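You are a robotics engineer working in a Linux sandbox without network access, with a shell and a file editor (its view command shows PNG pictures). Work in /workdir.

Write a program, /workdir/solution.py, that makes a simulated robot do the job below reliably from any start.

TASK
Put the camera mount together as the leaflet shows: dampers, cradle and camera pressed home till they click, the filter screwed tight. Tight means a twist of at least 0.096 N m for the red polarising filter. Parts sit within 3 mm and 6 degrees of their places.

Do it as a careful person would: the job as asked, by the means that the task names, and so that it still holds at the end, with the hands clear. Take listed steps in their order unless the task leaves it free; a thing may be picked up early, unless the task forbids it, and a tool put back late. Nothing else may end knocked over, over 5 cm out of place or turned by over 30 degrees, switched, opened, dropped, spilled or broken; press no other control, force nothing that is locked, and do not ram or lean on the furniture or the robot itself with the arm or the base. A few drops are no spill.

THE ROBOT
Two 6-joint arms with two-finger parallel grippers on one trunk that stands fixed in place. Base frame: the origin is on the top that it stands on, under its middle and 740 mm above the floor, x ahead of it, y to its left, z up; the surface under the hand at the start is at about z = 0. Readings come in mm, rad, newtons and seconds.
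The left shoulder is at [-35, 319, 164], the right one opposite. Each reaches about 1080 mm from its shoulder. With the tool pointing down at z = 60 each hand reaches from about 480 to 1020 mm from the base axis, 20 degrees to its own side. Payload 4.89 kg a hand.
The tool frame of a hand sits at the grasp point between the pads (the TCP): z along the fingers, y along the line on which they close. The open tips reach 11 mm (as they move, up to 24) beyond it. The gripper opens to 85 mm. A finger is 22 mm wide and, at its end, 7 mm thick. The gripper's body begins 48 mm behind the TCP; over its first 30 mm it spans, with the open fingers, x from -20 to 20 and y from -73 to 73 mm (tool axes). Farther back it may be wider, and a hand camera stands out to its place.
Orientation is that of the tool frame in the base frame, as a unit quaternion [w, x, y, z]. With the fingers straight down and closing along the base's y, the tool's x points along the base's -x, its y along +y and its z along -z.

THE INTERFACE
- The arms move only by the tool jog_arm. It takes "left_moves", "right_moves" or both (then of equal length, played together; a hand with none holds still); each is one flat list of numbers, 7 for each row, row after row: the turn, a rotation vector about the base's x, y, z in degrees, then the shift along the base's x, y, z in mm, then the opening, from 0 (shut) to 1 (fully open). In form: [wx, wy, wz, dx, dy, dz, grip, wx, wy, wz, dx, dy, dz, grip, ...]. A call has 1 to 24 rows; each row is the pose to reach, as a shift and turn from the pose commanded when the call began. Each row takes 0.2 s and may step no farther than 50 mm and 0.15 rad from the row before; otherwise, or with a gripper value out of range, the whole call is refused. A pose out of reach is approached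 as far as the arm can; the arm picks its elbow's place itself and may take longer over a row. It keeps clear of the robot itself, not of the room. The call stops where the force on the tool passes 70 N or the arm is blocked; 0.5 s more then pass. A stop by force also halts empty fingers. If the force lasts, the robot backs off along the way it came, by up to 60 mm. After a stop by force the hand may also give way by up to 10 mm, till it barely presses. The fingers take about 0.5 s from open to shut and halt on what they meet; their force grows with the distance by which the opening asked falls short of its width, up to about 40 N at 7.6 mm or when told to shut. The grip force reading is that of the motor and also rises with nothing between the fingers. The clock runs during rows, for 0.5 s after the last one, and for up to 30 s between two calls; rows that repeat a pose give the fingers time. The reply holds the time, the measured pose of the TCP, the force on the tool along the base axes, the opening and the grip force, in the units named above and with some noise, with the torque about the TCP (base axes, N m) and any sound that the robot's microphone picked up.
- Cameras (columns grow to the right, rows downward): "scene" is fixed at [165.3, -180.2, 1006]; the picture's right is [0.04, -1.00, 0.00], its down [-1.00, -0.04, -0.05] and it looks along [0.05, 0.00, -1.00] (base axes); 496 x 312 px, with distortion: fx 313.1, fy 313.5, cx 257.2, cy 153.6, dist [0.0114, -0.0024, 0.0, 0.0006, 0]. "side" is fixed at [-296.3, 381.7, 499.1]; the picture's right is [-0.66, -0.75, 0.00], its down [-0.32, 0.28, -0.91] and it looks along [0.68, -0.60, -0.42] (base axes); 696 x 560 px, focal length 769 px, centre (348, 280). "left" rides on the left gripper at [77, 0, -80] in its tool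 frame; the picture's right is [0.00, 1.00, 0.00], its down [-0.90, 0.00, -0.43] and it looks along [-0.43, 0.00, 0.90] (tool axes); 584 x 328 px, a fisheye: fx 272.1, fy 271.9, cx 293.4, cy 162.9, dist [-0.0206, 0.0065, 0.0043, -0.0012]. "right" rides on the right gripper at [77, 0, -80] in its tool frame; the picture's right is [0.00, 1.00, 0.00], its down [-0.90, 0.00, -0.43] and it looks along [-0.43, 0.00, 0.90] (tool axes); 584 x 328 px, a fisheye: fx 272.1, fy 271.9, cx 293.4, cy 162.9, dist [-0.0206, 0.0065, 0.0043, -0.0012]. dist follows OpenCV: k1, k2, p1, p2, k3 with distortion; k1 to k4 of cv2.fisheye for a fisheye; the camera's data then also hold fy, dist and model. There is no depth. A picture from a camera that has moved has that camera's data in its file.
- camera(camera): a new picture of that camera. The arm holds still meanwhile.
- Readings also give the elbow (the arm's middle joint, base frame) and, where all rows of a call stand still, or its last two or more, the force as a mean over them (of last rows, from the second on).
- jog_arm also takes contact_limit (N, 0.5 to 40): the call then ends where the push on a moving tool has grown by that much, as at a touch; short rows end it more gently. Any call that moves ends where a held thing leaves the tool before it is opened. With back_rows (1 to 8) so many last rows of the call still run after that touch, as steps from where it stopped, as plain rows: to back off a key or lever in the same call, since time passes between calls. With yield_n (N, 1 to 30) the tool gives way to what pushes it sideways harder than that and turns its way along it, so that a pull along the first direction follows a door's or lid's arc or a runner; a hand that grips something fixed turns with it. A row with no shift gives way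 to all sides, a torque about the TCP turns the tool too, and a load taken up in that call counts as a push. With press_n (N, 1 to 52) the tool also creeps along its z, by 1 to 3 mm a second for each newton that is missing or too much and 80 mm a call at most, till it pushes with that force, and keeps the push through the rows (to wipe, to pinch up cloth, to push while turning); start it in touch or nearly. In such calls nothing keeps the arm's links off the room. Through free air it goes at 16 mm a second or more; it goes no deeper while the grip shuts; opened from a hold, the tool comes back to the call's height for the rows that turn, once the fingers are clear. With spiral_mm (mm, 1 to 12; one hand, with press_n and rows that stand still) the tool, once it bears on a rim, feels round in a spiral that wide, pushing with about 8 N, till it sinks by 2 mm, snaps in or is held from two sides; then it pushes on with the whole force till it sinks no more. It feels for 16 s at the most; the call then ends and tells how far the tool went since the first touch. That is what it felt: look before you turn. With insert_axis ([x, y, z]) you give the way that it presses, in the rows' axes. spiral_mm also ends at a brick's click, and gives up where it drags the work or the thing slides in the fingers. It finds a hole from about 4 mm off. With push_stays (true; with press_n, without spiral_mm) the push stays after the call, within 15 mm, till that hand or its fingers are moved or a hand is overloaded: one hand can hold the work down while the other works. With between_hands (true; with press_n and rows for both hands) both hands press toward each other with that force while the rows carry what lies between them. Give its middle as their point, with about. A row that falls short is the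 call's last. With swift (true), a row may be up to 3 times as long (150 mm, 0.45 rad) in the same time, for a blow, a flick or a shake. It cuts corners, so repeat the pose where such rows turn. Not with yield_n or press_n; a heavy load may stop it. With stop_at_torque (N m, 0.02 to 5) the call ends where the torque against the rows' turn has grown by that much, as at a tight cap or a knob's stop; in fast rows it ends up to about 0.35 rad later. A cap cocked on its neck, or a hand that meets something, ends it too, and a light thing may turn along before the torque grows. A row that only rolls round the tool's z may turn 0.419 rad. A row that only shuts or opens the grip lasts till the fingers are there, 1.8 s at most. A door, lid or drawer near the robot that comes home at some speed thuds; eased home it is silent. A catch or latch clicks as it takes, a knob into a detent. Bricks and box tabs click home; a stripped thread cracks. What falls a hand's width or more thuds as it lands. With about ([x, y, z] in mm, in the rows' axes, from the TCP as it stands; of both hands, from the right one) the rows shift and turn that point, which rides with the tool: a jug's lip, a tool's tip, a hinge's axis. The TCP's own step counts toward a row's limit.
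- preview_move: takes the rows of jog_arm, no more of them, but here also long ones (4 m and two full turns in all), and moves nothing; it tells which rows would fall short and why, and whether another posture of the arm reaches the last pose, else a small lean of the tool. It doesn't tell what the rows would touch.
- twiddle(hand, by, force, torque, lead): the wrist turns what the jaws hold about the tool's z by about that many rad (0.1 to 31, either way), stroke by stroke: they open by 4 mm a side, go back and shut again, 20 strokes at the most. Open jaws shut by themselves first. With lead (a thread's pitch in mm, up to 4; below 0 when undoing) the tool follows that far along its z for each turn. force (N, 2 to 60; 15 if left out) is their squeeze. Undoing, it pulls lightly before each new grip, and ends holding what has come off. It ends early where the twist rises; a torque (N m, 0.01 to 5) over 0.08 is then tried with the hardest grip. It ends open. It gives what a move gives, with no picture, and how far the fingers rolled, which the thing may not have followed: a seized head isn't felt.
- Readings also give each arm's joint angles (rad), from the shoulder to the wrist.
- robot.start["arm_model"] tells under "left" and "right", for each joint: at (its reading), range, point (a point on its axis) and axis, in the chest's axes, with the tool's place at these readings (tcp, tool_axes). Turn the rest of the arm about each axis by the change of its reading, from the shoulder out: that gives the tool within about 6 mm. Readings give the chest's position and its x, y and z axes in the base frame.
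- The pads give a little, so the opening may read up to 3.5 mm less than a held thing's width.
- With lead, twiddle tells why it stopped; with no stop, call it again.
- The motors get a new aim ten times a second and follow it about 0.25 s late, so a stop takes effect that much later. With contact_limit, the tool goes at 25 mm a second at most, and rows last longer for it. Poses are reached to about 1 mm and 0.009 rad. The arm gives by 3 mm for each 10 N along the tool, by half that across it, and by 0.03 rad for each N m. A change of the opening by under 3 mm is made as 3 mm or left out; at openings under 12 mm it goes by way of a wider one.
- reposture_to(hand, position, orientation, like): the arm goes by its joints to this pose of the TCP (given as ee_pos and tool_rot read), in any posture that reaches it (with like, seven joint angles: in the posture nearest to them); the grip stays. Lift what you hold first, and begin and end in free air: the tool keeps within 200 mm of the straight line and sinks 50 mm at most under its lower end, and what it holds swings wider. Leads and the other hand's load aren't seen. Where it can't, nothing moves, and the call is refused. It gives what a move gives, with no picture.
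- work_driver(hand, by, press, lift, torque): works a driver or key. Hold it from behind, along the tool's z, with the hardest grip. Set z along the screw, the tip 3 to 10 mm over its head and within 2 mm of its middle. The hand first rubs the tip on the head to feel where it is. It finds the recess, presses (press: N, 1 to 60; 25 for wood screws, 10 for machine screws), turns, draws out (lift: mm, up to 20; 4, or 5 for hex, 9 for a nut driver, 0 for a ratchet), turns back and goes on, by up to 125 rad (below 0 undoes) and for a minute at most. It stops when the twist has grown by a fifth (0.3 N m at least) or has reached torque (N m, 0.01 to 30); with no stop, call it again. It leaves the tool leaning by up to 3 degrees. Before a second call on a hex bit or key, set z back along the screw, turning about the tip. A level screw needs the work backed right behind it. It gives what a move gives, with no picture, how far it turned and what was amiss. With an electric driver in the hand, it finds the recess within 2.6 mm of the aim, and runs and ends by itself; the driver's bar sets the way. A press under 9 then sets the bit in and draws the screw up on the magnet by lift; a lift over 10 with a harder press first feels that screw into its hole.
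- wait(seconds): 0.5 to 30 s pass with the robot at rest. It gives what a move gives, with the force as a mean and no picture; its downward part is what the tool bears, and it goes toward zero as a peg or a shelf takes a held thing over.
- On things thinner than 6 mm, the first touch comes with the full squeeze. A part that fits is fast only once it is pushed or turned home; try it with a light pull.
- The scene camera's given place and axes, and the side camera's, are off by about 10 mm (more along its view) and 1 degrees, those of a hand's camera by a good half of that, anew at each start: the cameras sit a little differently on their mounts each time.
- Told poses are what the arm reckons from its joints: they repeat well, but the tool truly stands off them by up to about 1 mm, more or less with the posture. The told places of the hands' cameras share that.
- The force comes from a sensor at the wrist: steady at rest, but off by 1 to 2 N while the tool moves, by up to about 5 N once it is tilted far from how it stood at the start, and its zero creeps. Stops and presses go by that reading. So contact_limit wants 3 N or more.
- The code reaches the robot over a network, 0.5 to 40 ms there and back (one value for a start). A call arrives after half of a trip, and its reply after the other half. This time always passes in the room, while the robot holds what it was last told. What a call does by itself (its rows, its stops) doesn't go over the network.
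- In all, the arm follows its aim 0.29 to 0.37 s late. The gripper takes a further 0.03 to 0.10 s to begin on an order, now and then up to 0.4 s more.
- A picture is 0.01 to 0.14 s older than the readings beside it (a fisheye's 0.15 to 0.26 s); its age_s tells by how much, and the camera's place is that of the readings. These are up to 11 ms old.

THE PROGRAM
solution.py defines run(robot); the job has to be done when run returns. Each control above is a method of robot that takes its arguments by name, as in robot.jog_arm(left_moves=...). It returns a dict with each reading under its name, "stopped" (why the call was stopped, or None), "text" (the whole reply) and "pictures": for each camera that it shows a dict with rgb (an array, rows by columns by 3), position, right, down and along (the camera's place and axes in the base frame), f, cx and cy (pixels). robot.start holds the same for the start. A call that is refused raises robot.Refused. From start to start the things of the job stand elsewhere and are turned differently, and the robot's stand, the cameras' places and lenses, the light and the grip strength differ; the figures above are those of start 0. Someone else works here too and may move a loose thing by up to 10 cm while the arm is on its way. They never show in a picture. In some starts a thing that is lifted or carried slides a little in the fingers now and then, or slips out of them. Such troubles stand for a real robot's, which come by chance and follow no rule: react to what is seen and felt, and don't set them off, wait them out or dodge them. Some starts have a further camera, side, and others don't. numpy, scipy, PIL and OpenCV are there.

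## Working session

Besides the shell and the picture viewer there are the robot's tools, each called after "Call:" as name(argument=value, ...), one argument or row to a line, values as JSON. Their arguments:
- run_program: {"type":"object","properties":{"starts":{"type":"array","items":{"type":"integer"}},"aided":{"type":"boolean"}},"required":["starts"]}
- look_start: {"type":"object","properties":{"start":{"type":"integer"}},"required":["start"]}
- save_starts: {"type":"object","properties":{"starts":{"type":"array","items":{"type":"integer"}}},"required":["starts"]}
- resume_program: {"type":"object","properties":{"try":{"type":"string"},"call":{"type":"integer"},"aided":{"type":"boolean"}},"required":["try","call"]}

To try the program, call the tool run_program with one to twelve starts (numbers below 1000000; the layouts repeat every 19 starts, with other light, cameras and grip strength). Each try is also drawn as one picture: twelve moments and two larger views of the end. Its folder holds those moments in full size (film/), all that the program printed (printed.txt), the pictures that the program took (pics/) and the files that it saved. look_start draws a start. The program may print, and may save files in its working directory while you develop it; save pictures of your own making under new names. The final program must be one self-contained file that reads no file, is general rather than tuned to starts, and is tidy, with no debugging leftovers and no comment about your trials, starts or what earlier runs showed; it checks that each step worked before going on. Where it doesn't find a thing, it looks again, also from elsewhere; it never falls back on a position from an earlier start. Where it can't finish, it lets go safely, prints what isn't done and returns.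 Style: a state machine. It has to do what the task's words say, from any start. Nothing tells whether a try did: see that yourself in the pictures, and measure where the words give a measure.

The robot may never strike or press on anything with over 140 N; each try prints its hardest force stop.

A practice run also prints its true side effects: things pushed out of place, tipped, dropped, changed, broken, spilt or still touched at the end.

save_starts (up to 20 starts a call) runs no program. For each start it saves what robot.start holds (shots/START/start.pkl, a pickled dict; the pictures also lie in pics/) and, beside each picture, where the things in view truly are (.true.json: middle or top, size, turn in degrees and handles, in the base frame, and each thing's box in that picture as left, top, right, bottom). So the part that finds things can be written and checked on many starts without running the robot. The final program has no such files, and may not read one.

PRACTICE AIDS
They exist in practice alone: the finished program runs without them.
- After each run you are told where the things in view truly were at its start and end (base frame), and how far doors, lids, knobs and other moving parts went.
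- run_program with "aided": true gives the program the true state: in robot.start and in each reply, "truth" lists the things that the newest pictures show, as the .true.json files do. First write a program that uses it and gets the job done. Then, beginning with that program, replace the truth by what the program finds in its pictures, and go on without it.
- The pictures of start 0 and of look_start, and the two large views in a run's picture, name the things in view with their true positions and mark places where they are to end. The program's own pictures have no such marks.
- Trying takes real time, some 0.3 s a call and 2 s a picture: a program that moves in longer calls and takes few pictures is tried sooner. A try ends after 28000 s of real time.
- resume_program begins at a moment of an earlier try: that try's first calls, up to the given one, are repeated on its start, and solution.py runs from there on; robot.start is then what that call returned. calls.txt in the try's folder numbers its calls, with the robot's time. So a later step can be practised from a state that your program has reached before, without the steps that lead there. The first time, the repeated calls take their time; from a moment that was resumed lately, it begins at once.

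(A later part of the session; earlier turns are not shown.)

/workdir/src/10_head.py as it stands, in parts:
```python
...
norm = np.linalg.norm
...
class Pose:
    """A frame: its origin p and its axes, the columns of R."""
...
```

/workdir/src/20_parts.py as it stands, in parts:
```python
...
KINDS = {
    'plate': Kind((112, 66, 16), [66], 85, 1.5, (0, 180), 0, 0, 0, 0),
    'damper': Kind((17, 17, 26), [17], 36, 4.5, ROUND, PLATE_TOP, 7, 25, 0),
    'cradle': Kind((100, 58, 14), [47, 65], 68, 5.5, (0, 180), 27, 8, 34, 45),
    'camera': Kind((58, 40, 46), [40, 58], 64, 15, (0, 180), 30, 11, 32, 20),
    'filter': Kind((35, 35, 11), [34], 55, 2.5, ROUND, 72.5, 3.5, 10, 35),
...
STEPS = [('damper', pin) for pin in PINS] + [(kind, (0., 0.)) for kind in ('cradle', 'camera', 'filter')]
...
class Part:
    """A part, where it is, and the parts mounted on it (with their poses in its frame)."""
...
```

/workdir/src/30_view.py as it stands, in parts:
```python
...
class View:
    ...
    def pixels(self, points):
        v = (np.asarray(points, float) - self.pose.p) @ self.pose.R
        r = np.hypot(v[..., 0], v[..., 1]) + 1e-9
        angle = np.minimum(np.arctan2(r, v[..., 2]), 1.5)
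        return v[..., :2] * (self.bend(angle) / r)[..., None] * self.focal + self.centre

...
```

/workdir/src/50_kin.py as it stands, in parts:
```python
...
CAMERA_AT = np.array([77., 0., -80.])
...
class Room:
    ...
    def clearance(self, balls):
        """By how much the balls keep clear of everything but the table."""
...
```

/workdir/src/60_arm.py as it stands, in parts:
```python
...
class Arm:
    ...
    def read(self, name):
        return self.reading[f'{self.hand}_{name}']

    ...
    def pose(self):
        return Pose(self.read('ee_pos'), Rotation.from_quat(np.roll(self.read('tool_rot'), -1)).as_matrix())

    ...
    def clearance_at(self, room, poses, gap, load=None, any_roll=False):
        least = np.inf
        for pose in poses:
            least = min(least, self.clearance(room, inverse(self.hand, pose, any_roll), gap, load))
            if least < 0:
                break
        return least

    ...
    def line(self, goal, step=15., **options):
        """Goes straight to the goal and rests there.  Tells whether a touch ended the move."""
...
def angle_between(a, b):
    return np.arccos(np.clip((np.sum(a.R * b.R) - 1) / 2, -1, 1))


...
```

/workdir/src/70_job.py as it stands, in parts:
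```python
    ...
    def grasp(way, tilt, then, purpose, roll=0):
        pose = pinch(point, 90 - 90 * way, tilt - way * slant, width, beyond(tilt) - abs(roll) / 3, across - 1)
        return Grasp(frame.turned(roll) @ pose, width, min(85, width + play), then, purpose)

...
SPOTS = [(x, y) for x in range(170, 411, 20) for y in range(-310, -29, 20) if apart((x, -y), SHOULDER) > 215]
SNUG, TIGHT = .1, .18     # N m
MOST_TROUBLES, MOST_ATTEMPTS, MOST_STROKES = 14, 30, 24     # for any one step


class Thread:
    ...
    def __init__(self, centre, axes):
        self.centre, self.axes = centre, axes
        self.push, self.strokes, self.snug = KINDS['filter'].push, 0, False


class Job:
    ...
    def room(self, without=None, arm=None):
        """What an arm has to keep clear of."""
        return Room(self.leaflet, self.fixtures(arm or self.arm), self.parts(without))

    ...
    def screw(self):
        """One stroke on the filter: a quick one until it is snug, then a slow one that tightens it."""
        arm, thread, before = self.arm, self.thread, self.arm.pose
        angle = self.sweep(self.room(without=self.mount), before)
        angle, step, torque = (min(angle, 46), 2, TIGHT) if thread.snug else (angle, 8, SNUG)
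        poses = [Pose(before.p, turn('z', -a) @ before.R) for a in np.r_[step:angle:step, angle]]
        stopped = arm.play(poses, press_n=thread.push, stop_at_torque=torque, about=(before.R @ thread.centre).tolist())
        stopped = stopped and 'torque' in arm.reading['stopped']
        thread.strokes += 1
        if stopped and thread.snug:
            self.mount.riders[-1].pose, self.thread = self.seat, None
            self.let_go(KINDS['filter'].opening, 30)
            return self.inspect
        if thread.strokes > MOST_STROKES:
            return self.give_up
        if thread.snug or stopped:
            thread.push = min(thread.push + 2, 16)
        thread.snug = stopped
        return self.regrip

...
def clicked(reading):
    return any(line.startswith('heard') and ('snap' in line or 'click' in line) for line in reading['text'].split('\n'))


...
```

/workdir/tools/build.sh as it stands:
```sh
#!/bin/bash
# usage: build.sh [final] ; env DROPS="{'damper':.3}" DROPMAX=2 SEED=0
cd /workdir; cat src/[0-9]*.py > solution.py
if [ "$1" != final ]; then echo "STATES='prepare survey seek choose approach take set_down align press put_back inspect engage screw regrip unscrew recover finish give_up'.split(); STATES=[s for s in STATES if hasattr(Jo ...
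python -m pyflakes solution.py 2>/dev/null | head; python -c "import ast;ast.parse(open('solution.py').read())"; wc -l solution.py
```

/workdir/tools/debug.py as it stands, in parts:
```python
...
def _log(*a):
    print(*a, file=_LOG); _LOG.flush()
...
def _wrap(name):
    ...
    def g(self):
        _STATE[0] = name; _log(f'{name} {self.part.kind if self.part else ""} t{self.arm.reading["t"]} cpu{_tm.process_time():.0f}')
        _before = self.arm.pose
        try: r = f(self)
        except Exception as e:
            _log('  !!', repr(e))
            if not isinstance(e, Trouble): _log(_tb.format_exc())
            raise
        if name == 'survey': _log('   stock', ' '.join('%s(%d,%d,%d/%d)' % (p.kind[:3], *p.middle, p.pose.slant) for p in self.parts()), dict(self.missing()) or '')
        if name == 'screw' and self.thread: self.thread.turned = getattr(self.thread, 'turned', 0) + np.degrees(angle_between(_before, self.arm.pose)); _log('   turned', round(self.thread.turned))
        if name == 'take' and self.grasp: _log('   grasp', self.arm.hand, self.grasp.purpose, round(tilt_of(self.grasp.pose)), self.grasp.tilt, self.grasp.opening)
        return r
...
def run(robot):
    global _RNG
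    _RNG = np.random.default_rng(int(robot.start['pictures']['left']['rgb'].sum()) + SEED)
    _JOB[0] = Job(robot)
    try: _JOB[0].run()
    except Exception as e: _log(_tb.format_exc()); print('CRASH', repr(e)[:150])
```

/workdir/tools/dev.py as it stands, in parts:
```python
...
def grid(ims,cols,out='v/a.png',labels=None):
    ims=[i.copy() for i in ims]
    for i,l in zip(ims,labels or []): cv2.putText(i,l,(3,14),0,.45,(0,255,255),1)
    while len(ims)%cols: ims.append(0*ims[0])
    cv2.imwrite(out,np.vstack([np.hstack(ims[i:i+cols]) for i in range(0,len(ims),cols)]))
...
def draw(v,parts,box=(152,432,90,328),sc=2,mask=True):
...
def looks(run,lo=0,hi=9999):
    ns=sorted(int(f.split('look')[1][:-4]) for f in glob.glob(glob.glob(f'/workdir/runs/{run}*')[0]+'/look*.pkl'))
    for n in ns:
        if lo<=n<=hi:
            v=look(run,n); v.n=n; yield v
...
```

```bash
cd /workdir && python - <<'E'
import sys; sys.path.insert(0,'tools'); from sub import sub
sub("""        if not clicked(arm.reading):     # it may bear on a rim, so the hand feels round for the way in
""","""        if not clicked(arm.reading) and name != 'damper':     # a stiff part may bear on a rim: feel for the way in
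""")
E
grep -v ' look [lr]' runs/032_start21/log.txt | sed 's/stopped in row \([0-9]*\) ([a-z]* hand): /r\1 /' | sed -n '/TEST DROP of the filter/,$p' | cut -c1-210; grep -n "unscrew" -A16 src_v1/70_job.py | head -60
```

```text
  !! Trouble('TEST DROP of the filter')
recover filter t692.8 cpu50
survey filter t696.1 cpu50
   stock pla(377,-265,6/0) fil(415,-427,4/0) 
seek filter t736.5 cpu53
      fit spot/orange [377.3, -266.0, 0.0] d [0.1, -0.3, 0.0] w [0.0, 0.0, 0.0] score 0.69 shown 1.00
choose plate t743.1 cpu53
approach filter t743.1 cpu53
   examined fil(414,-426,4/0)
take filter t778.2 cpu59
   #572 t780.3 l {'contact_limit': 5} [412.3, -423.2, 26.4] 115 aim [412.5, -423.2, 26.5] F [-0.1, 0.5, -0.1] Mz 0.0 gap 55.1 0.0 
      fit take/red [415.2, -426.9, 0.0] d [1.0, -0.1, 0.0] w [0.0, 0.0, -5.5] score 0.70 shown 1.00
   #574 t782.1 l {} [412.3, -423.2, 26.6] 115 aim [412.3, -423.2, 26.4] F [0.0, 0.3, 0.5] Mz -0.01 gap 33.5 35.1 
   grasp left move 10 10 55
set_down filter t783.6 cpu59
   #579 t791.4 l {'contact_limit': 3.5} [268.1, -306.2, 27.1] 115 aim [268.0, -305.9, 23.2] F [0.1, 0.3, 0.2] Mz -0.01 gap 32.4 34.4 ['r16 TOUCH']
seek filter t794.5 cpu59
      fit spot/orange [377.1, -265.6, 0.0] d [-0.2, 0.4, 0.0] w [0.0, 0.0, -0.0] score 0.71 shown 1.00
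choose plate t798.8 cpu60
approach filter t798.8 cpu60
      fit spot/red [269.8, -307.9, 0.0] d [-0.2, 2.1, 0.0] w [0.0, 0.0, 0.9] score 0.87 shown 1.00
take filter t807.3 cpu60
   #596 t809.7 l {'contact_limit': 5} [269.6, -307.9, 24.6] 75 aim [269.8, -307.9, 25.0] F [-0.5, 0.7, -0.6] Mz -0.02 gap 55.1 0.2 
      fit take/red [269.6, -308.2, 0.0] d [-0.1, -0.3, 0.0] w [0.0, 0.0, -2.6] score 0.73 shown 1.00
   #598 t811.4 l {} [269.6, -307.9, 24.5] 75 aim [269.6, -307.9, 24.6] F [-0.3, 0.2, -1.1] Mz -0.01 gap 32.4 35.0 
   grasp left mount 0 0 55
align filter t812.8 cpu60
      fit load_sits_well/red [408.2, -282.2, 85.8] d [-0.3, 0.8, 0.0] w [0.0, -1.4, 0.0] score 0.67 shown 0.70
      fit track_mount/orange [377.1, -265.2, 0.0] d [-0.0, 0.4, 0.0] w [0.0, 0.0, 0.1] score 0.77 shown 1.00
engage filter t824.4 cpu60
   #609 t826.5 l {'contact_limit': 4} [376.3, -265.7, 98.7] 151 aim [376.6, -265.1, 91.0] F [-0.6, 0.2, 0.3] Mz -0.01 gap 32.4 34.4 ['r8 TOUCH']
screw filter t826.5 cpu60
   #610 t830.1 l {'press_n': 10, 'stop_at_torque': 0.1} [376.7, -265.5, 98.4] 88 aim [376.3, -265.7, 98.7] F [-1.2, 0.0, 1.2] Mz -0.04 gap 32.4 34.5 ['r9 the torque grew by the amount asked']
   turned 63
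regrip filter t830.1 cpu60
      fit track_mount/orange [377.3, -265.2, 0.0] d [0.2, -0.1, 0.0] w [0.0, 0.0, 0.1] score 0.69 shown 0.97
   #619 t841.9 l {} [376.3, -266.1, 98.6] 151 aim [376.7, -265.2, 98.4] F [-0.7, 1.0, 2.0] Mz -0.01 gap 34.8 34.9 
screw filter t841.9 cpu60
   #620 t848.8 l {'press_n': 12, 'stop_at_torque': 0.18} [376.2, -265.5, 93.9] 105 aim [376.3, -266.1, 98.6] F [-0.8, -0.5, 11.6] Mz -0.01 gap 32.4 34.1 
   turned 109
regrip filter t848.8 cpu60
      fit track_mount/orange [377.4, -265.4, 0.0] d [0.1, -0.1, 0.0] w [0.0, 0.0, -0.3] score 0.73 shown 0.96
   #629 t861.0 l {} [376.7, -266.1, 98.0] 151 aim [376.9, -266.3, 97.3] F [-0.3, 0.8, -0.5] Mz -0.04 gap 32.4 34.9 
screw filter t861.0 cpu61
   #630 t862.1 l {'press_n': 14, 'stop_at_torque': 0.1} [377.0, -266.6, 97.6] 141 aim [376.7, -266.1, 98.0] F [0.3, 0.3, 1.5] Mz -0.03 gap 32.4 33.7 ['r3 the torque grew by the amount asked']
   turned 119
regrip filter t862.1 cpu61
      fit track_mount/orange [377.3, -265.4, 0.0] d [-0.2, -0.0, 0.0] w [0.0, 0.0, 0.1] score 0.72 shown 0.97
   #639 t872.9 l {} [376.0, -266.3, 97.8] 150 aim [376.0, -266.4, 97.8] F [-0.4, 1.3, -0.1] Mz -0.02 gap 34.0 34.7 
screw filter t872.9 cpu61
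   #640 t880.5 l {'press_n': 16, 'stop_at_torque': 0.18} [377.0, -266.4, 95.0] 105 aim [376.0, -266.3, 97.8] F [-0.6, 1.1, 17.2] Mz -0.02 gap 32.4 34.3 
   turned 165
regrip filter t880.5 cpu61
      fit track_mount/orange [377.2, -265.4, 0.0] d [-0.0, 0.0, 0.0] w [0.0, 0.0, -0.2] score 0.70 shown 0.96
   #649 t892.3 l {} [376.7, -266.5, 97.9] 151 aim [376.6, -266.7, 97.8] F [-0.3, 0.7, -0.9] Mz -0.01 gap 32.4 34.5 
screw filter t892.3 cpu61
   #650 t893.5 l {'press_n': 16, 'stop_at_torque': 0.1} [376.6, -266.4, 97.2] 137 aim [376.7, -266.5, 97.9] F [0.2, 0.6, 0.7] Mz -0.03 gap 32.4 34.3 ['r4 the torque grew by the amount asked']
   turned 178
regrip filter t893.5 cpu61
      fit track_mount/orange [377.3, -265.6, 0.0] d [0.1, -0.2, 0.0] w [0.0, 0.0, 0.1] score 0.72 shown 0.96
   #659 t904.0 l {} [376.2, -266.1, 97.6] 150 aim [376.2, -266.1, 97.5] F [-0.2, 1.1, -0.6] Mz -0.04 gap 34.3 34.9 
screw filter t904.0 cpu61
   #660 t912.1 l {'press_n': 16, 'stop_at_torque': 0.18} [376.5, -266.9, 94.3] 104 aim [376.2, -266.1, 97.6] F [-1.1, 0.8, 17.2] Mz -0.02 gap 32.4 34.4 
   turned 224
regrip filter t912.1 cpu61
      fit track_mount/orange [377.3, -265.6, 0.0] d [0.0, -0.0, 0.0] w [0.0, 0.0, 0.1] score 0.69 shown 0.97
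   #670 t925.5 l {} [376.5, -265.1, 97.4] 151 aim [376.6, -264.9, 97.3] F [-1.0, 0.7, -1.1] Mz -0.02 gap 32.4 34.8 
screw filter t925.5 cpu61
   #671 t926.6 l {'press_n': 16, 'stop_at_torque': 0.1} [376.5, -265.7, 97.2] 141 aim [376.5, -265.1, 97.4] F [0.3, 2.3, 1.3] Mz -0.02 gap 32.4 35.2 ['r3 the torque grew by the amount asked']
   turned 234
regrip filter t926.6 cpu61
      fit track_mount/orange [377.2, -265.4, 0.0] d [-0.1, 0.1, 0.0] w [0.0, 0.0, 0.0] score 0.70 shown 0.97
   #677 t933.6 l {} [376.5, -265.6, 98.1] 151 aim [376.6, -265.6, 98.1] F [-0.3, 0.8, -0.9] Mz -0.01 gap 34.0 34.8 
screw filter t933.6 cpu61
   #678 t941.7 l {'press_n': 16, 'stop_at_torque': 0.18} [376.7, -265.9, 94.8] 105 aim [376.5, -265.6, 98.1] F [-1.3, 0.3, 15.2] Mz -0.02 gap 32.4 34.5 
   turned 279
regrip filter t941.7 cpu61
      fit track_mount/orange [377.3, -265.1, 0.0] d [0.1, 0.3, 0.0] w [0.0, 0.0, -0.2] score 0.72 shown 0.96
   #687 t953.9 l {} [376.1, -265.2, 97.9] 151 aim [376.1, -265.2, 97.8] F [-0.3, 0.3, -1.2] Mz -0.04 gap 32.4 34.9 
screw filter t953.9 cpu61
   #688 t955.1 l {'press_n': 16, 'stop_at_torque': 0.1} [376.2, -265.7, 97.5] 139 aim [376.1, -265.2, 97.9] F [0.3, 0.9, 0.7] Mz -0.06 gap 32.4 34.8 ['r3 the torque grew by the amount asked']
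   turned 291
regrip filter t955.1 cpu61
      fit track_mount/orange [377.5, -265.5, 0.0] d [0.2, -0.3, 0.0] w [0.0, 0.0, -0.1] score 0.72 shown 0.96
   #699 t968.1 l {} [377.0, -266.6, 98.9] 151 aim [377.0, -266.5, 98.8] F [-1.1, 1.5, -0.7] Mz -0.02 gap 34.0 34.5 
screw filter t968.1 cpu61
   #700 t976.1 l {'press_n': 16, 'stop_at_torque': 0.18} [377.2, -266.9, 95.7] 105 aim [377.0, -266.6, 98.9] F [-0.7, 0.0, 14.6] Mz -0.01 gap 32.4 34.6 
   turned 337
regrip filter t976.1 cpu61
      fit track_mount/orange [377.6, -265.4, 0.0] d [0.1, 0.1, 0.0] w [0.0, 0.0, 0.0] score 0.69 shown 0.96
   #706 t984.8 l {} [376.7, -265.7, 98.2] 151 aim [376.7, -265.7, 98.1] F [-0.2, 1.0, -0.6] Mz -0.04 gap 32.4 34.9 
screw filter t984.8 cpu62
   #707 t985.9 l {'press_n': 16, 'stop_at_torque': 0.1} [377.0, -265.9, 97.7] 141 aim [376.7, -265.7, 98.2] F [1.3, 1.1, 0.7] Mz -0.06 gap 32.4 34.6 ['r3 the torque grew by the amount asked']
   turned 347
regrip filter t985.9 cpu62
      fit track_mount/orange [377.2, -265.6, 0.0] d [-0.4, -0.2, 0.0] w [0.0, 0.0, -0.0] score 0.68 shown 0.96
   #716 t996.5 l {} [375.8, -266.0, 98.1] 151 aim [376.7, -266.1, 98.1] F [-0.5, 0.5, -0.6] Mz -0.03 gap 34.0 34.8 
screw filter t996.5 cpu62
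   #717 t1004.5 l {'press_n': 16, 'stop_at_torque': 0.18} [376.2, -266.3, 95.2] 105 aim [375.8, -266.0, 98.1] F [-1.0, -0.9, 14.8] Mz -0.01 gap 32.4 34.7 
   turned 393
regrip filter t1004.5 cpu62
      fit track_mount/orange [377.5, -265.5, 0.0] d [0.3, 0.1, 0.0] w [0.0, 0.0, -0.2] score 0.74 shown 0.96
   #726 t1016.7 l {} [375.6, -265.7, 98.4] 151 aim [375.6, -265.6, 98.2] F [-0.6, 0.4, 1.6] Mz -0.04 gap 32.4 34.7 
screw filter t1016.7 cpu62
   #727 t1017.9 l {'press_n': 16, 'stop_at_torque': 0.1} [376.0, -266.1, 98.4] 140 aim [375.6, -265.7, 98.4] F [-0.4, 1.1, 0.9] Mz -0.07 gap 32.4 34.1 ['r3 the torque grew by the amount asked']
   turned 404
regrip filter t1017.9 cpu62
      fit track_mount/orange [377.4, -265.6, 0.0] d [-0.0, -0.1, 0.0] w [0.0, 0.0, 0.1] score 0.65 shown 0.97
   #736 t1028.7 l {} [376.3, -266.0, 98.3] 151 aim [376.3, -266.0, 98.1] F [-0.9, 0.9, -0.3] Mz -0.03 gap 34.0 34.9 
screw filter t1028.7 cpu62
   #737 t1036.3 l {'press_n': 16, 'stop_at_torque': 0.18} [376.5, -266.5, 94.4] 105 aim [376.3, -266.0, 98.3] F [-0.6, 0.8, 15.9] Mz -0.03 gap 32.4 34.8 
   turned 450
regrip filter t1036.3 cpu62
      fit track_mount/orange [377.6, -265.6, 0.0] d [0.1, -0.1, 0.0] w [0.0, 0.0, -0.2] score 0.72 shown 0.96
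   #747 t1049.7 l {} [376.4, -266.4, 98.8] 151 aim [376.4, -266.5, 98.6] F [-0.7, 1.4, -1.1] Mz -0.02 gap 32.4 34.4 
screw filter t1049.7 cpu62
   #748 t1050.8 l {'press_n': 16, 'stop_at_torque': 0.1} [376.8, -266.7, 98.2] 141 aim [376.4, -266.4, 98.8] F [0.2, 0.0, 0.6] Mz -0.03 gap 32.4 34.5 ['r3 the torque grew by the amount asked']
   turned 460
regrip filter t1050.8 cpu62
      fit track_mount/orange [377.1, -265.6, 0.0] d [-0.5, 0.1, 0.0] w [0.0, 0.0, 0.1] score 0.70 shown 0.97
   #758 t1062.6 l {} [375.7, -266.2, 97.8] 150 aim [375.6, -266.3, 97.7] F [0.2, 1.0, -1.0] Mz -0.05 gap 34.0 34.8 
screw filter t1062.6 cpu62
   #759 t1071.0 l {'press_n': 16, 'stop_at_torque': 0.18} [376.9, -266.6, 94.5] 105 aim [375.7, -266.2, 97.8] F [-0.9, 1.3, 15.4] Mz -0.02 gap 32.4 35.3 
   turned 506
regrip filter t1071.0 cpu62
      fit track_mount/orange [377.5, -265.8, 0.0] d [0.5, -0.2, 0.0] w [0.0, 0.0, 0.1] score 0.66 shown 0.96
   #766 t1080.8 l {} [376.4, -266.0, 98.0] 151 aim [376.4, -266.4, 98.1] F [-0.2, 0.9, -0.9] Mz -0.04 gap 32.4 35.1 
screw filter t1080.8 cpu62
   #767 t1081.9 l {'press_n': 16, 'stop_at_torque': 0.1} [376.5, -266.4, 97.1] 142 aim [376.4, -266.0, 98.0] F [-0.7, 2.0, 0.8] Mz -0.04 gap 32.4 34.1 ['r3 the torque grew by the amount asked']
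   turned 515
regrip filter t1081.9 cpu62
      fit track_mount/orange [377.4, -265.9, 0.0] d [-0.1, -0.1, 0.0] w [0.0, 0.0, -0.1] score 0.68 shown 0.96
   #776 t1092.4 l {} [376.7, -266.6, 98.4] 150 aim [376.7, -266.4, 98.3] F [-0.5, 0.4, 0.2] Mz -0.02 gap 34.0 34.7 
screw filter t1092.4 cpu62
   #777 t1100.1 l {'press_n': 16, 'stop_at_torque': 0.18} [377.1, -267.3, 96.1] 105 aim [376.7, -266.6, 98.4] F [-1.6, 0.8, 16.7] Mz -0.02 gap 32.4 34.9 
   turned 560
regrip filter t1100.1 cpu62
      fit track_mount/orange [377.4, -265.7, 0.0] d [0.0, 0.1, 0.0] w [0.0, 0.0, -0.1] score 0.69 shown 0.96
   #784 t1109.8 l {} [376.2, -265.8, 97.9] 151 aim [376.2, -265.8, 97.9] F [-0.4, 1.5, -1.4] Mz -0.04 gap 32.4 34.8 
screw filter t1109.8 cpu63
   #785 t1111.0 l {'press_n': 16, 'stop_at_torque': 0.1} [376.9, -266.6, 97.6] 139 aim [376.2, -265.8, 97.9] F [-1.5, 0.8, 0.9] Mz -0.03 gap 32.4 34.2 ['r4 the torque grew by the amount asked']
   turned 572
regrip filter t1111.0 cpu63
      fit track_mount/orange [377.5, -265.8, 0.0] d [0.1, -0.1, 0.0] w [0.0, 0.0, -0.1] score 0.67 shown 0.96
   #794 t1121.5 l {} [377.1, -266.5, 97.3] 151 aim [377.1, -266.5, 97.2] F [-0.6, 1.1, -1.2] Mz -0.02 gap 34.3 35.0 
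screw filter t1121.5 cpu63
   #795 t1124.3 l {'press_n': 16, 'stop_at_torque': 0.18} [377.5, -267.2, 93.8] 136 aim [377.1, -266.5, 97.3] F [-0.7, 1.6, 0.8] Mz -0.03 gap 32.4 34.8 ['r9 the torque grew by the amount asked']
inspect filter t1127.5 cpu63
      fit spot/orange [377.2, -265.8, 0.0] d [-0.3, -0.0, 0.0] w [0.0, 0.0, -0.1] score 0.63 shown 1.00
      fit inspect/red [378.3, -266.8, 72.5] d [1.1, -0.9, 0.0] w [0.0, 0.0, -6.5] score 0.36 shown 1.00
choose filter t1131.3 cpu63
finish filter t1131.3 cpu63
```

```bash
cd /workdir && python - <<'E'
import sys; sys.path.insert(0,'tools'); from sub import sub
sub("""        self.push, self.strokes, self.snug = KINDS['filter'].push, 0, False
""","""        self.push, self.strokes, self.turns, self.snug = KINDS['filter'].push, 0, 0., False
""",
"""        thread.strokes += 1
        if stopped and thread.snug:
""","""        thread.strokes += 1
        thread.turns += angle_between(before, arm.pose) / (2 * np.pi)
        if stopped and thread.snug and thread.turns > FEWEST_TURNS:
""",
"""SNUG, TIGHT = .1, .18     # N m
""","""SNUG, TIGHT = .1, .18     # N m
FEWEST_TURNS = 2          # a filter that binds sooner has not run down its thread
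""")
s=open('/workdir/tools/debug.py').read()
s=s.replace("    try: _JOB[0].run()","""    if RESUME:
        j = _JOB[0]; j.mount.riders = [Part(k, Pose([*o, KINDS[k].seat])) for k, o in STEPS[:RESUME]]; j.troubles = 1; j.suspects = {STEPS[RESUME][0]}
    try: _JOB[0].run()""")
s=s.replace("""self.thread.turned = getattr(self.thread, 'turned', 0) + np.degrees(angle_between(_before, self.arm.pose)); _log('   turned', round(self.thread.turned))""","""_log('   turned', round(self.thread.turns * 360))""")
open('/workdir/tools/debug.py','w').write(s)
s=open('/workdir/tools/build.sh').read()
s=s.replace("SEED=${SEED:-0};","SEED=${SEED:-0}; RESUME=${RESUME:-0};")
open('/workdir/tools/build.sh','w').write(s)
E
RESUME=6 tools/build.sh; grep -A8 "TEST DROP of the filter" runs/032_start21/log.txt | cut -c1-100
```

```text
1642 solution.py
  !! Trouble('TEST DROP of the filter')
recover filter t692.8 cpu50
survey filter t696.1 cpu50
   #518 look l [295.0, -170.0, 327.0] -180 -20
   #522 look l [333.0, -93.0, 322.0] 110 0
   #526 look l [290.0, -182.0, 317.0] 20 -20
   #531 look l [334.0, -217.0, 315.0] -110 -5
   #535 look l [296.0, -170.0, 204.0] 180 28
   #540 look l [375.0, -157.0, 174.0] 140 0
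```

Call:
resume_program(
  try="runs/032_start21",
  call=518,
  aided=true,
)

```text
start 21: the program ran to its end; ended at 2018 s after 886 calls; force stops 0; side effects: none; picture: runs/039_start21/film.png
truly, at the start (base frame, mm): mount plate middle [374.0, -265.0, 8.0], turned 60.0 degrees; blue rubber damper middle [251.0, -92.0, 8.0], turned 157.0 degrees; blue rubber damper middle [169.0, -105.0, 8.0], turned 146.0 degrees; blue rubber damper middle [168.0, -156.0, 8.0], turned 68.0 degrees; blue rubber damper middle [391.0, -19.0, 8.0], turned 52.0 degrees; orange camera cradle middle [399.0, -114.0, 7.0], turned 163.0 degrees; white survey camera middle [235.0, -185.0, 23.0], turned -98.0 degrees; red polarising filter middle [309.0, -434.0, 6.0], turned 0.0 degrees; camera mount leaflet middle [617.0, -158.0, 133.0], turned -86.0 degrees; scrap tray middle [368.0, 100.0, 12.0], turned 0.0 degrees; yellow spinner cone middle [338.0, 300.0, 116.0], turned -90.0 degrees; knurled propeller nut middle [338.0, 300.0, 96.0], turned -90.0 degrees; blue clamp washer middle [338.0, 300.0, 85.0], turned -90.0 degrees; new propeller middle [338.0, 300.0, 76.0], turned -90.0 degrees; thruster leaflet middle [632.0, 300.0, 133.0], turned -90.0 degrees
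truly, at the end (base frame, mm): mount plate middle [376.0, -266.0, 8.0], turned 61.0 degrees; blue rubber damper middle [377.0, -220.0, 22.0], turned 48.0 degrees; blue rubber damper middle [337.0, -291.0, 22.0], turned -149.0 degrees; blue rubber damper middle [414.0, -240.0, 22.0], turned 1.0 degrees; blue rubber damper middle [374.0, -312.0, 22.0], turned -56.0 degrees; orange camera cradle middle [376.0, -266.0, 34.0], turned -119.0 degrees; white survey camera middle [376.0, -266.0, 53.0], turned -119.0 degrees; red polarising filter middle [292.0, -246.0, 16.0], turned -102.0 degrees; camera mount leaflet middle [617.0, -158.0, 133.0], turned -86.0 degrees; scrap tray middle [368.0, 100.0, 12.0], turned 0.0 degrees
Trouble: the filter is not between the fingers
Trouble: the filter is not between the fingers
Trouble: the filter is not between the fingers
Trouble: the filter is not between the fingers
Trouble: the filter is not between the fingers
Trouble: the filter is not between the fingers
Trouble: the filter is not between the fingers
Trouble: the filter is not between the fingers
Trouble: the filter is not between the fingers
Trouble: the filter is not between the fingers
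Trouble: the filter is not between the fingers
Trouble: the filter is not between the fingers
Trouble: the filter is not between the fingers
Not done: mounting a filter
```

```bash
cd /workdir && grep -v ' look [lr]' runs/039_start21/log.txt | sed 's/stopped in row \([0-9]*\) ([a-z]* hand): /r\1 /' | cut -c1-190 | head -70
```

```text
prepare  t706.5 cpu1
survey  t711.2 cpu1
   stock pla(377,-265,6/0) fil(414,-426,4/0) 
seek  t747.1 cpu4
      fit spot/orange [377.3, -265.7, 0.0] d [0.3, -0.3, 0.0] w [0.0, 0.0, -0.1] score 0.70 shown 1.00
choose plate t753.1 cpu4
approach filter t753.1 cpu4
   examined fil(414,-426,6/180)
take filter t784.8 cpu9
   #61 t786.9 l {'contact_limit': 5} [407.7, -425.6, 25.2] 168 aim [407.7, -425.3, 25.4] F [0.2, 1.0, -0.3] Mz -0.12 gap 55.1 0.0 
      fit take/red [416.2, -427.1, 11.0] d [1.8, -0.4, 0.0] w [-0.0, -0.0, 4.0] score 0.68 shown 1.00
   #63 t788.5 l {} [407.5, -425.7, 25.6] 168 aim [407.7, -425.6, 25.2] F [0.2, 0.5, 0.4] Mz -0.11 gap 34.8 34.9 
   grasp left stand 30 -60.0 55
set_down filter t790.2 cpu9
   #69 t803.8 l {'contact_limit': 3.5} [271.4, -246.3, 24.7] -12 aim [271.4, -246.1, 20.1] F [1.7, 0.1, 0.4] Mz -0.2 gap 34.8 34.7 ['r22 TOUCH']
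seek filter t807.2 cpu9
      fit spot/orange [375.8, -266.0, 0.0] d [-1.5, -0.4, 0.0] w [0.0, 0.0, 0.2] score 0.63 shown 1.00
choose plate t812.6 cpu9
approach filter t812.6 cpu9
   examined fil(291,-245,17/90)
take filter t843.5 cpu14
   #98 t846.7 l {'contact_limit': 5} [296.4, -246.3, 32.0] -13 aim [296.0, -246.6, 32.3] F [-0.7, 0.6, 0.2] Mz 0.01 gap 55.1 0.0 
      fit take/red [288.6, -243.2, 17.2] d [1.5, 1.2, 0.0] w [-0.0, -0.0, -14.7] score 0.11 shown 1.00
  !! Trouble('the filter is not between the fingers')
recover filter t846.7 cpu14
survey filter t850.8 cpu14
   stock pla(377,-265,6/0) fil(293,-245,17/89) 
seek filter t892.1 cpu20
      fit spot/orange [377.2, -266.0, 0.0] d [0.2, -0.4, 0.0] w [0.0, 0.0, -0.1] score 0.66 shown 1.00
choose plate t901.2 cpu20
approach filter t901.2 cpu20
   examined fil(291,-245,17/89)
take filter t935.1 cpu24
   #162 t938.1 l {'contact_limit': 5} [296.3, -246.4, 32.9] -14 aim [295.8, -246.5, 32.3] F [0.0, 0.7, -0.1] Mz 0.0 gap 55.1 0.0 
      fit take/red [288.4, -246.2, 17.2] d [1.6, -1.9, 0.0] w [0.0, -0.0, 6.2] score 0.16 shown 1.00
  !! Trouble('the filter is not between the fingers')
recover filter t938.1 cpu24
survey filter t942.2 cpu24
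   stock pla(377,-265,6/0) fil(293,-245,17/89) 
seek filter t986.0 cpu31
      fit spot/orange [377.0, -266.1, 0.0] d [-0.1, -0.7, 0.0] w [0.0, 0.0, -0.1] score 0.66 shown 1.00
choose plate t996.6 cpu31
approach filter t996.6 cpu31
   examined fil(291,-245,17/89)
take filter t1031.2 cpu36
   #229 t1034.2 l {'contact_limit': 5} [295.7, -246.4, 31.9] -14 aim [295.8, -246.7, 32.3] F [-0.6, 0.8, -0.3] Mz 0.0 gap 55.1 0.2 
      fit take/red [287.8, -246.9, 17.2] d [0.9, -2.4, 0.0] w [0.0, 0.0, 12.0] score 0.14 shown 1.00
  !! Trouble('the filter is not between the fingers')
recover filter t1034.2 cpu36
survey filter t1038.3 cpu36
   stock pla(377,-265,6/0) fil(293,-245,17/89) 
seek filter t1079.6 cpu44
      fit spot/orange [377.3, -266.0, 0.0] d [0.2, -0.4, 0.0] w [0.0, 0.0, -0.0] score 0.66 shown 1.00
choose plate t1090.5 cpu45
approach filter t1090.5 cpu45
   examined fil(291,-245,17/89)
take filter t1126.4 cpu50
   #294 t1129.4 l {'contact_limit': 5} [295.8, -246.5, 31.4] -13 aim [295.8, -246.7, 32.3] F [-0.6, 0.8, -0.3] Mz 0.02 gap 55.1 0.1 
      fit take/red [287.7, -245.7, 17.2] d [0.8, -1.2, 0.0] w [0.0, 0.0, 4.3] score 0.08 shown 1.00
  !! Trouble('the filter is not between the fingers')
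recover filter t1129.4 cpu50
survey filter t1133.5 cpu50
   stock pla(377,-265,6/0) fil(293,-245,17/89) 
seek filter t1174.7 cpu57
      fit spot/orange [377.2, -265.9, 0.0] d [0.1, -0.3, 0.0] w [0.0, 0.0, -0.0] score 0.69 shown 1.00
choose plate t1184.5 cpu57
approach filter t1184.5 cpu57
   examined fil(291,-245,17/89)
take filter t1223.3 cpu62
   #361 t1226.3 l {'contact_limit': 5} [295.8, -246.4, 32.5] -14 aim [295.8, -246.7, 32.3] F [-1.0, 1.5, 0.1] Mz 0.02 gap 55.1 0.0 
```

```bash
cd /workdir && python - <<'E'
exec(open('tools/dev.py').read())
ims=[];lab=[]
for v in looks('039_start21',75,100):
    if v.part and v.part.kind=='filter':
        c=v.part.middle
        im=draw(v,[v.part],box=(0,584,0,328),sc=3)
        p=v.pixels(c)*3
        ims.append(cv2.getRectSubPix(im,(420,420),(float(round(p[0])),float(round(p[1]))))); lab.append(str(v.n)+v.d['state'])
        print(v.n,[t for t in v.truth if 'filter' in t['name']])
grid(ims,3,labels=lab)
E
```

```text
81 [{'name': 'red polarising filter', 'centre': [292.0, -246.0, 16.0], 'size': [35.0, 35.0, 11.0], 'yaw': -102.0, 'tilt': 90, 'foot_top_z': [-7.0, 39.0]}]
85 [{'name': 'red polarising filter', 'centre': [292.0, -246.0, 16.0], 'size': [35.0, 35.0, 11.0], 'yaw': -102.0, 'tilt': 90, 'foot_top_z': [-7.0, 39.0]}]
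89 [{'name': 'red polarising filter', 'centre': [292.0, -246.0, 16.0], 'size': [35.0, 35.0, 11.0], 'yaw': -102.0, 'tilt': 90, 'foot_top_z': [-7.0, 39.0]}]
93 [{'name': 'red polarising filter', 'centre': [292.0, -246.0, 16.0], 'size': [35.0, 35.0, 11.0], 'yaw': -102.0, 'tilt': 90, 'foot_top_z': [-7.0, 39.0]}]
99 [{'name': 'red polarising filter', 'centre': [292.0, -246.0, 16.0], 'size': [35.0, 35.0, 11.0], 'yaw': -102.0, 'tilt': 90, 'foot_top_z': [-7.0, 39.0]}]
```

View /workdir/v/a.png

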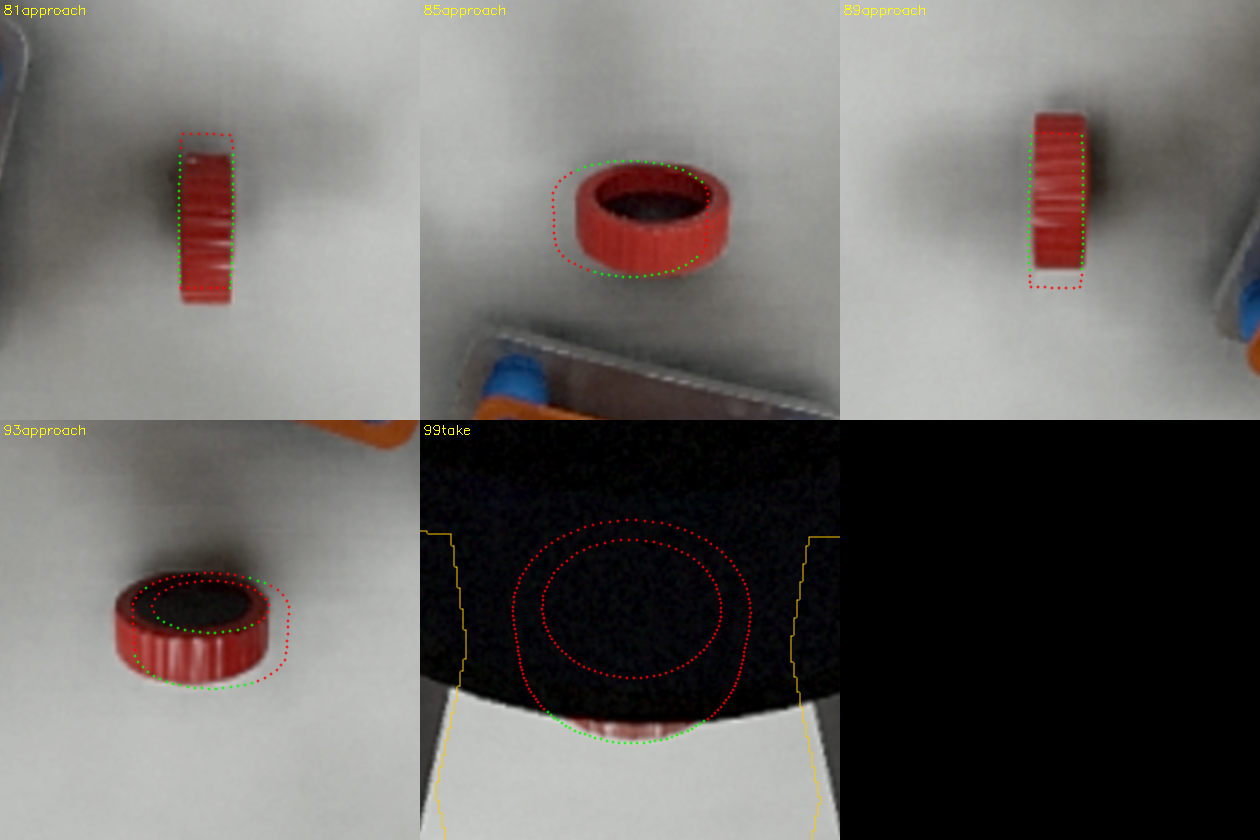

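```bash
cd /workdir && python - <<'E'
import sys; sys.path.insert(0,'tools'); from sub import sub
sub("""            clear = arm.clearance_at(room, [grasp.pose], grasp.opening)
            if clear < least or""","""            if sum(norm(pose.p - grasp.pose.p) < 10 and angle_between(pose, grasp.pose) < .3 for pose in self.tried) > 1:
                return -np.inf
            sight = np.c_[np.linspace(grasp.pose(CAMERA_AT), part.middle, 12), np.zeros(12)][:9]
            clear = min(arm.clearance_at(room, [grasp.pose], grasp.opening), room.clearance(sight))
            if clear < least or""",
"""        self.suspects = set()     # kinds of parts that may have fallen
""","""        self.suspects = set()     # kinds of parts that may have fallen
        self.tried = []           # tool poses of the grasps tried for this step; none is tried more than twice
""",
"""        arm.line(grasp.pose, 4, contact_limit=5)
""","""        self.tried.append(grasp.pose)
        arm.line(grasp.pose, 4, contact_limit=5)
""",
"""                self.troubles, self.attempts, self.suspects = 0, 0, set()
""","""                self.troubles, self.attempts, self.suspects, self.tried = 0, 0, set(), []
""")
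E
RESUME=6 tools/build.sh
```

```text
1647 solution.py
```

Call:
resume_program(
  try="runs/032_start21",
  call=518,
  aided=true,
)

```text
start 21: the program ran to its end; ended at 1063 s after 227 calls; force stops 0; side effects: none; picture: runs/040_start21/film.png
truly, at the start (base frame, mm): mount plate middle [374.0, -265.0, 8.0], turned 60.0 degrees; blue rubber damper middle [251.0, -92.0, 8.0], turned 157.0 degrees; blue rubber damper middle [169.0, -105.0, 8.0], turned 146.0 degrees; blue rubber damper middle [168.0, -156.0, 8.0], turned 68.0 degrees; blue rubber damper middle [391.0, -19.0, 8.0], turned 52.0 degrees; orange camera cradle middle [399.0, -114.0, 7.0], turned 163.0 degrees; white survey camera middle [235.0, -185.0, 23.0], turned -98.0 degrees; red polarising filter middle [309.0, -434.0, 6.0], turned 0.0 degrees; camera mount leaflet middle [617.0, -158.0, 133.0], turned -86.0 degrees; scrap tray middle [368.0, 100.0, 12.0], turned 0.0 degrees; yellow spinner cone middle [338.0, 300.0, 116.0], turned -90.0 degrees; knurled propeller nut middle [338.0, 300.0, 96.0], turned -90.0 degrees; blue clamp washer middle [338.0, 300.0, 85.0], turned -90.0 degrees; new propeller middle [338.0, 300.0, 76.0], turned -90.0 degrees; thruster leaflet middle [632.0, 300.0, 133.0], turned -90.0 degrees
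truly, at the end (base frame, mm): mount plate middle [378.0, -265.0, 8.0], turned 69.0 degrees; blue rubber damper middle [373.0, -219.0, 22.0], turned 57.0 degrees; blue rubber damper middle [344.0, -296.0, 22.0], turned -141.0 degrees; blue rubber damper middle [412.0, -234.0, 22.0], turned 9.0 degrees; blue rubber damper middle [383.0, -311.0, 22.0], turned -48.0 degrees; orange camera cradle middle [378.0, -265.0, 34.0], turned -111.0 degrees; white survey camera middle [378.0, -265.0, 53.0], turned -111.0 degrees; red polarising filter middle [378.0, -265.0, 78.0], turned -100.0 degrees; scrap tray middle [368.0, 100.0, 12.0], turned 0.0 degrees; camera mount leaflet middle [617.0, -158.0, 133.0], turned -86.0 degrees
The camera mount is put together.
```

```bash
cd /workdir && DROPS="{'damper':.2,'cradle':.6,'camera':.6,'filter':.6,'plate':.5}" DROPMAX=1 SEED=1 tools/build.sh
```

```text
1647 solution.py
```

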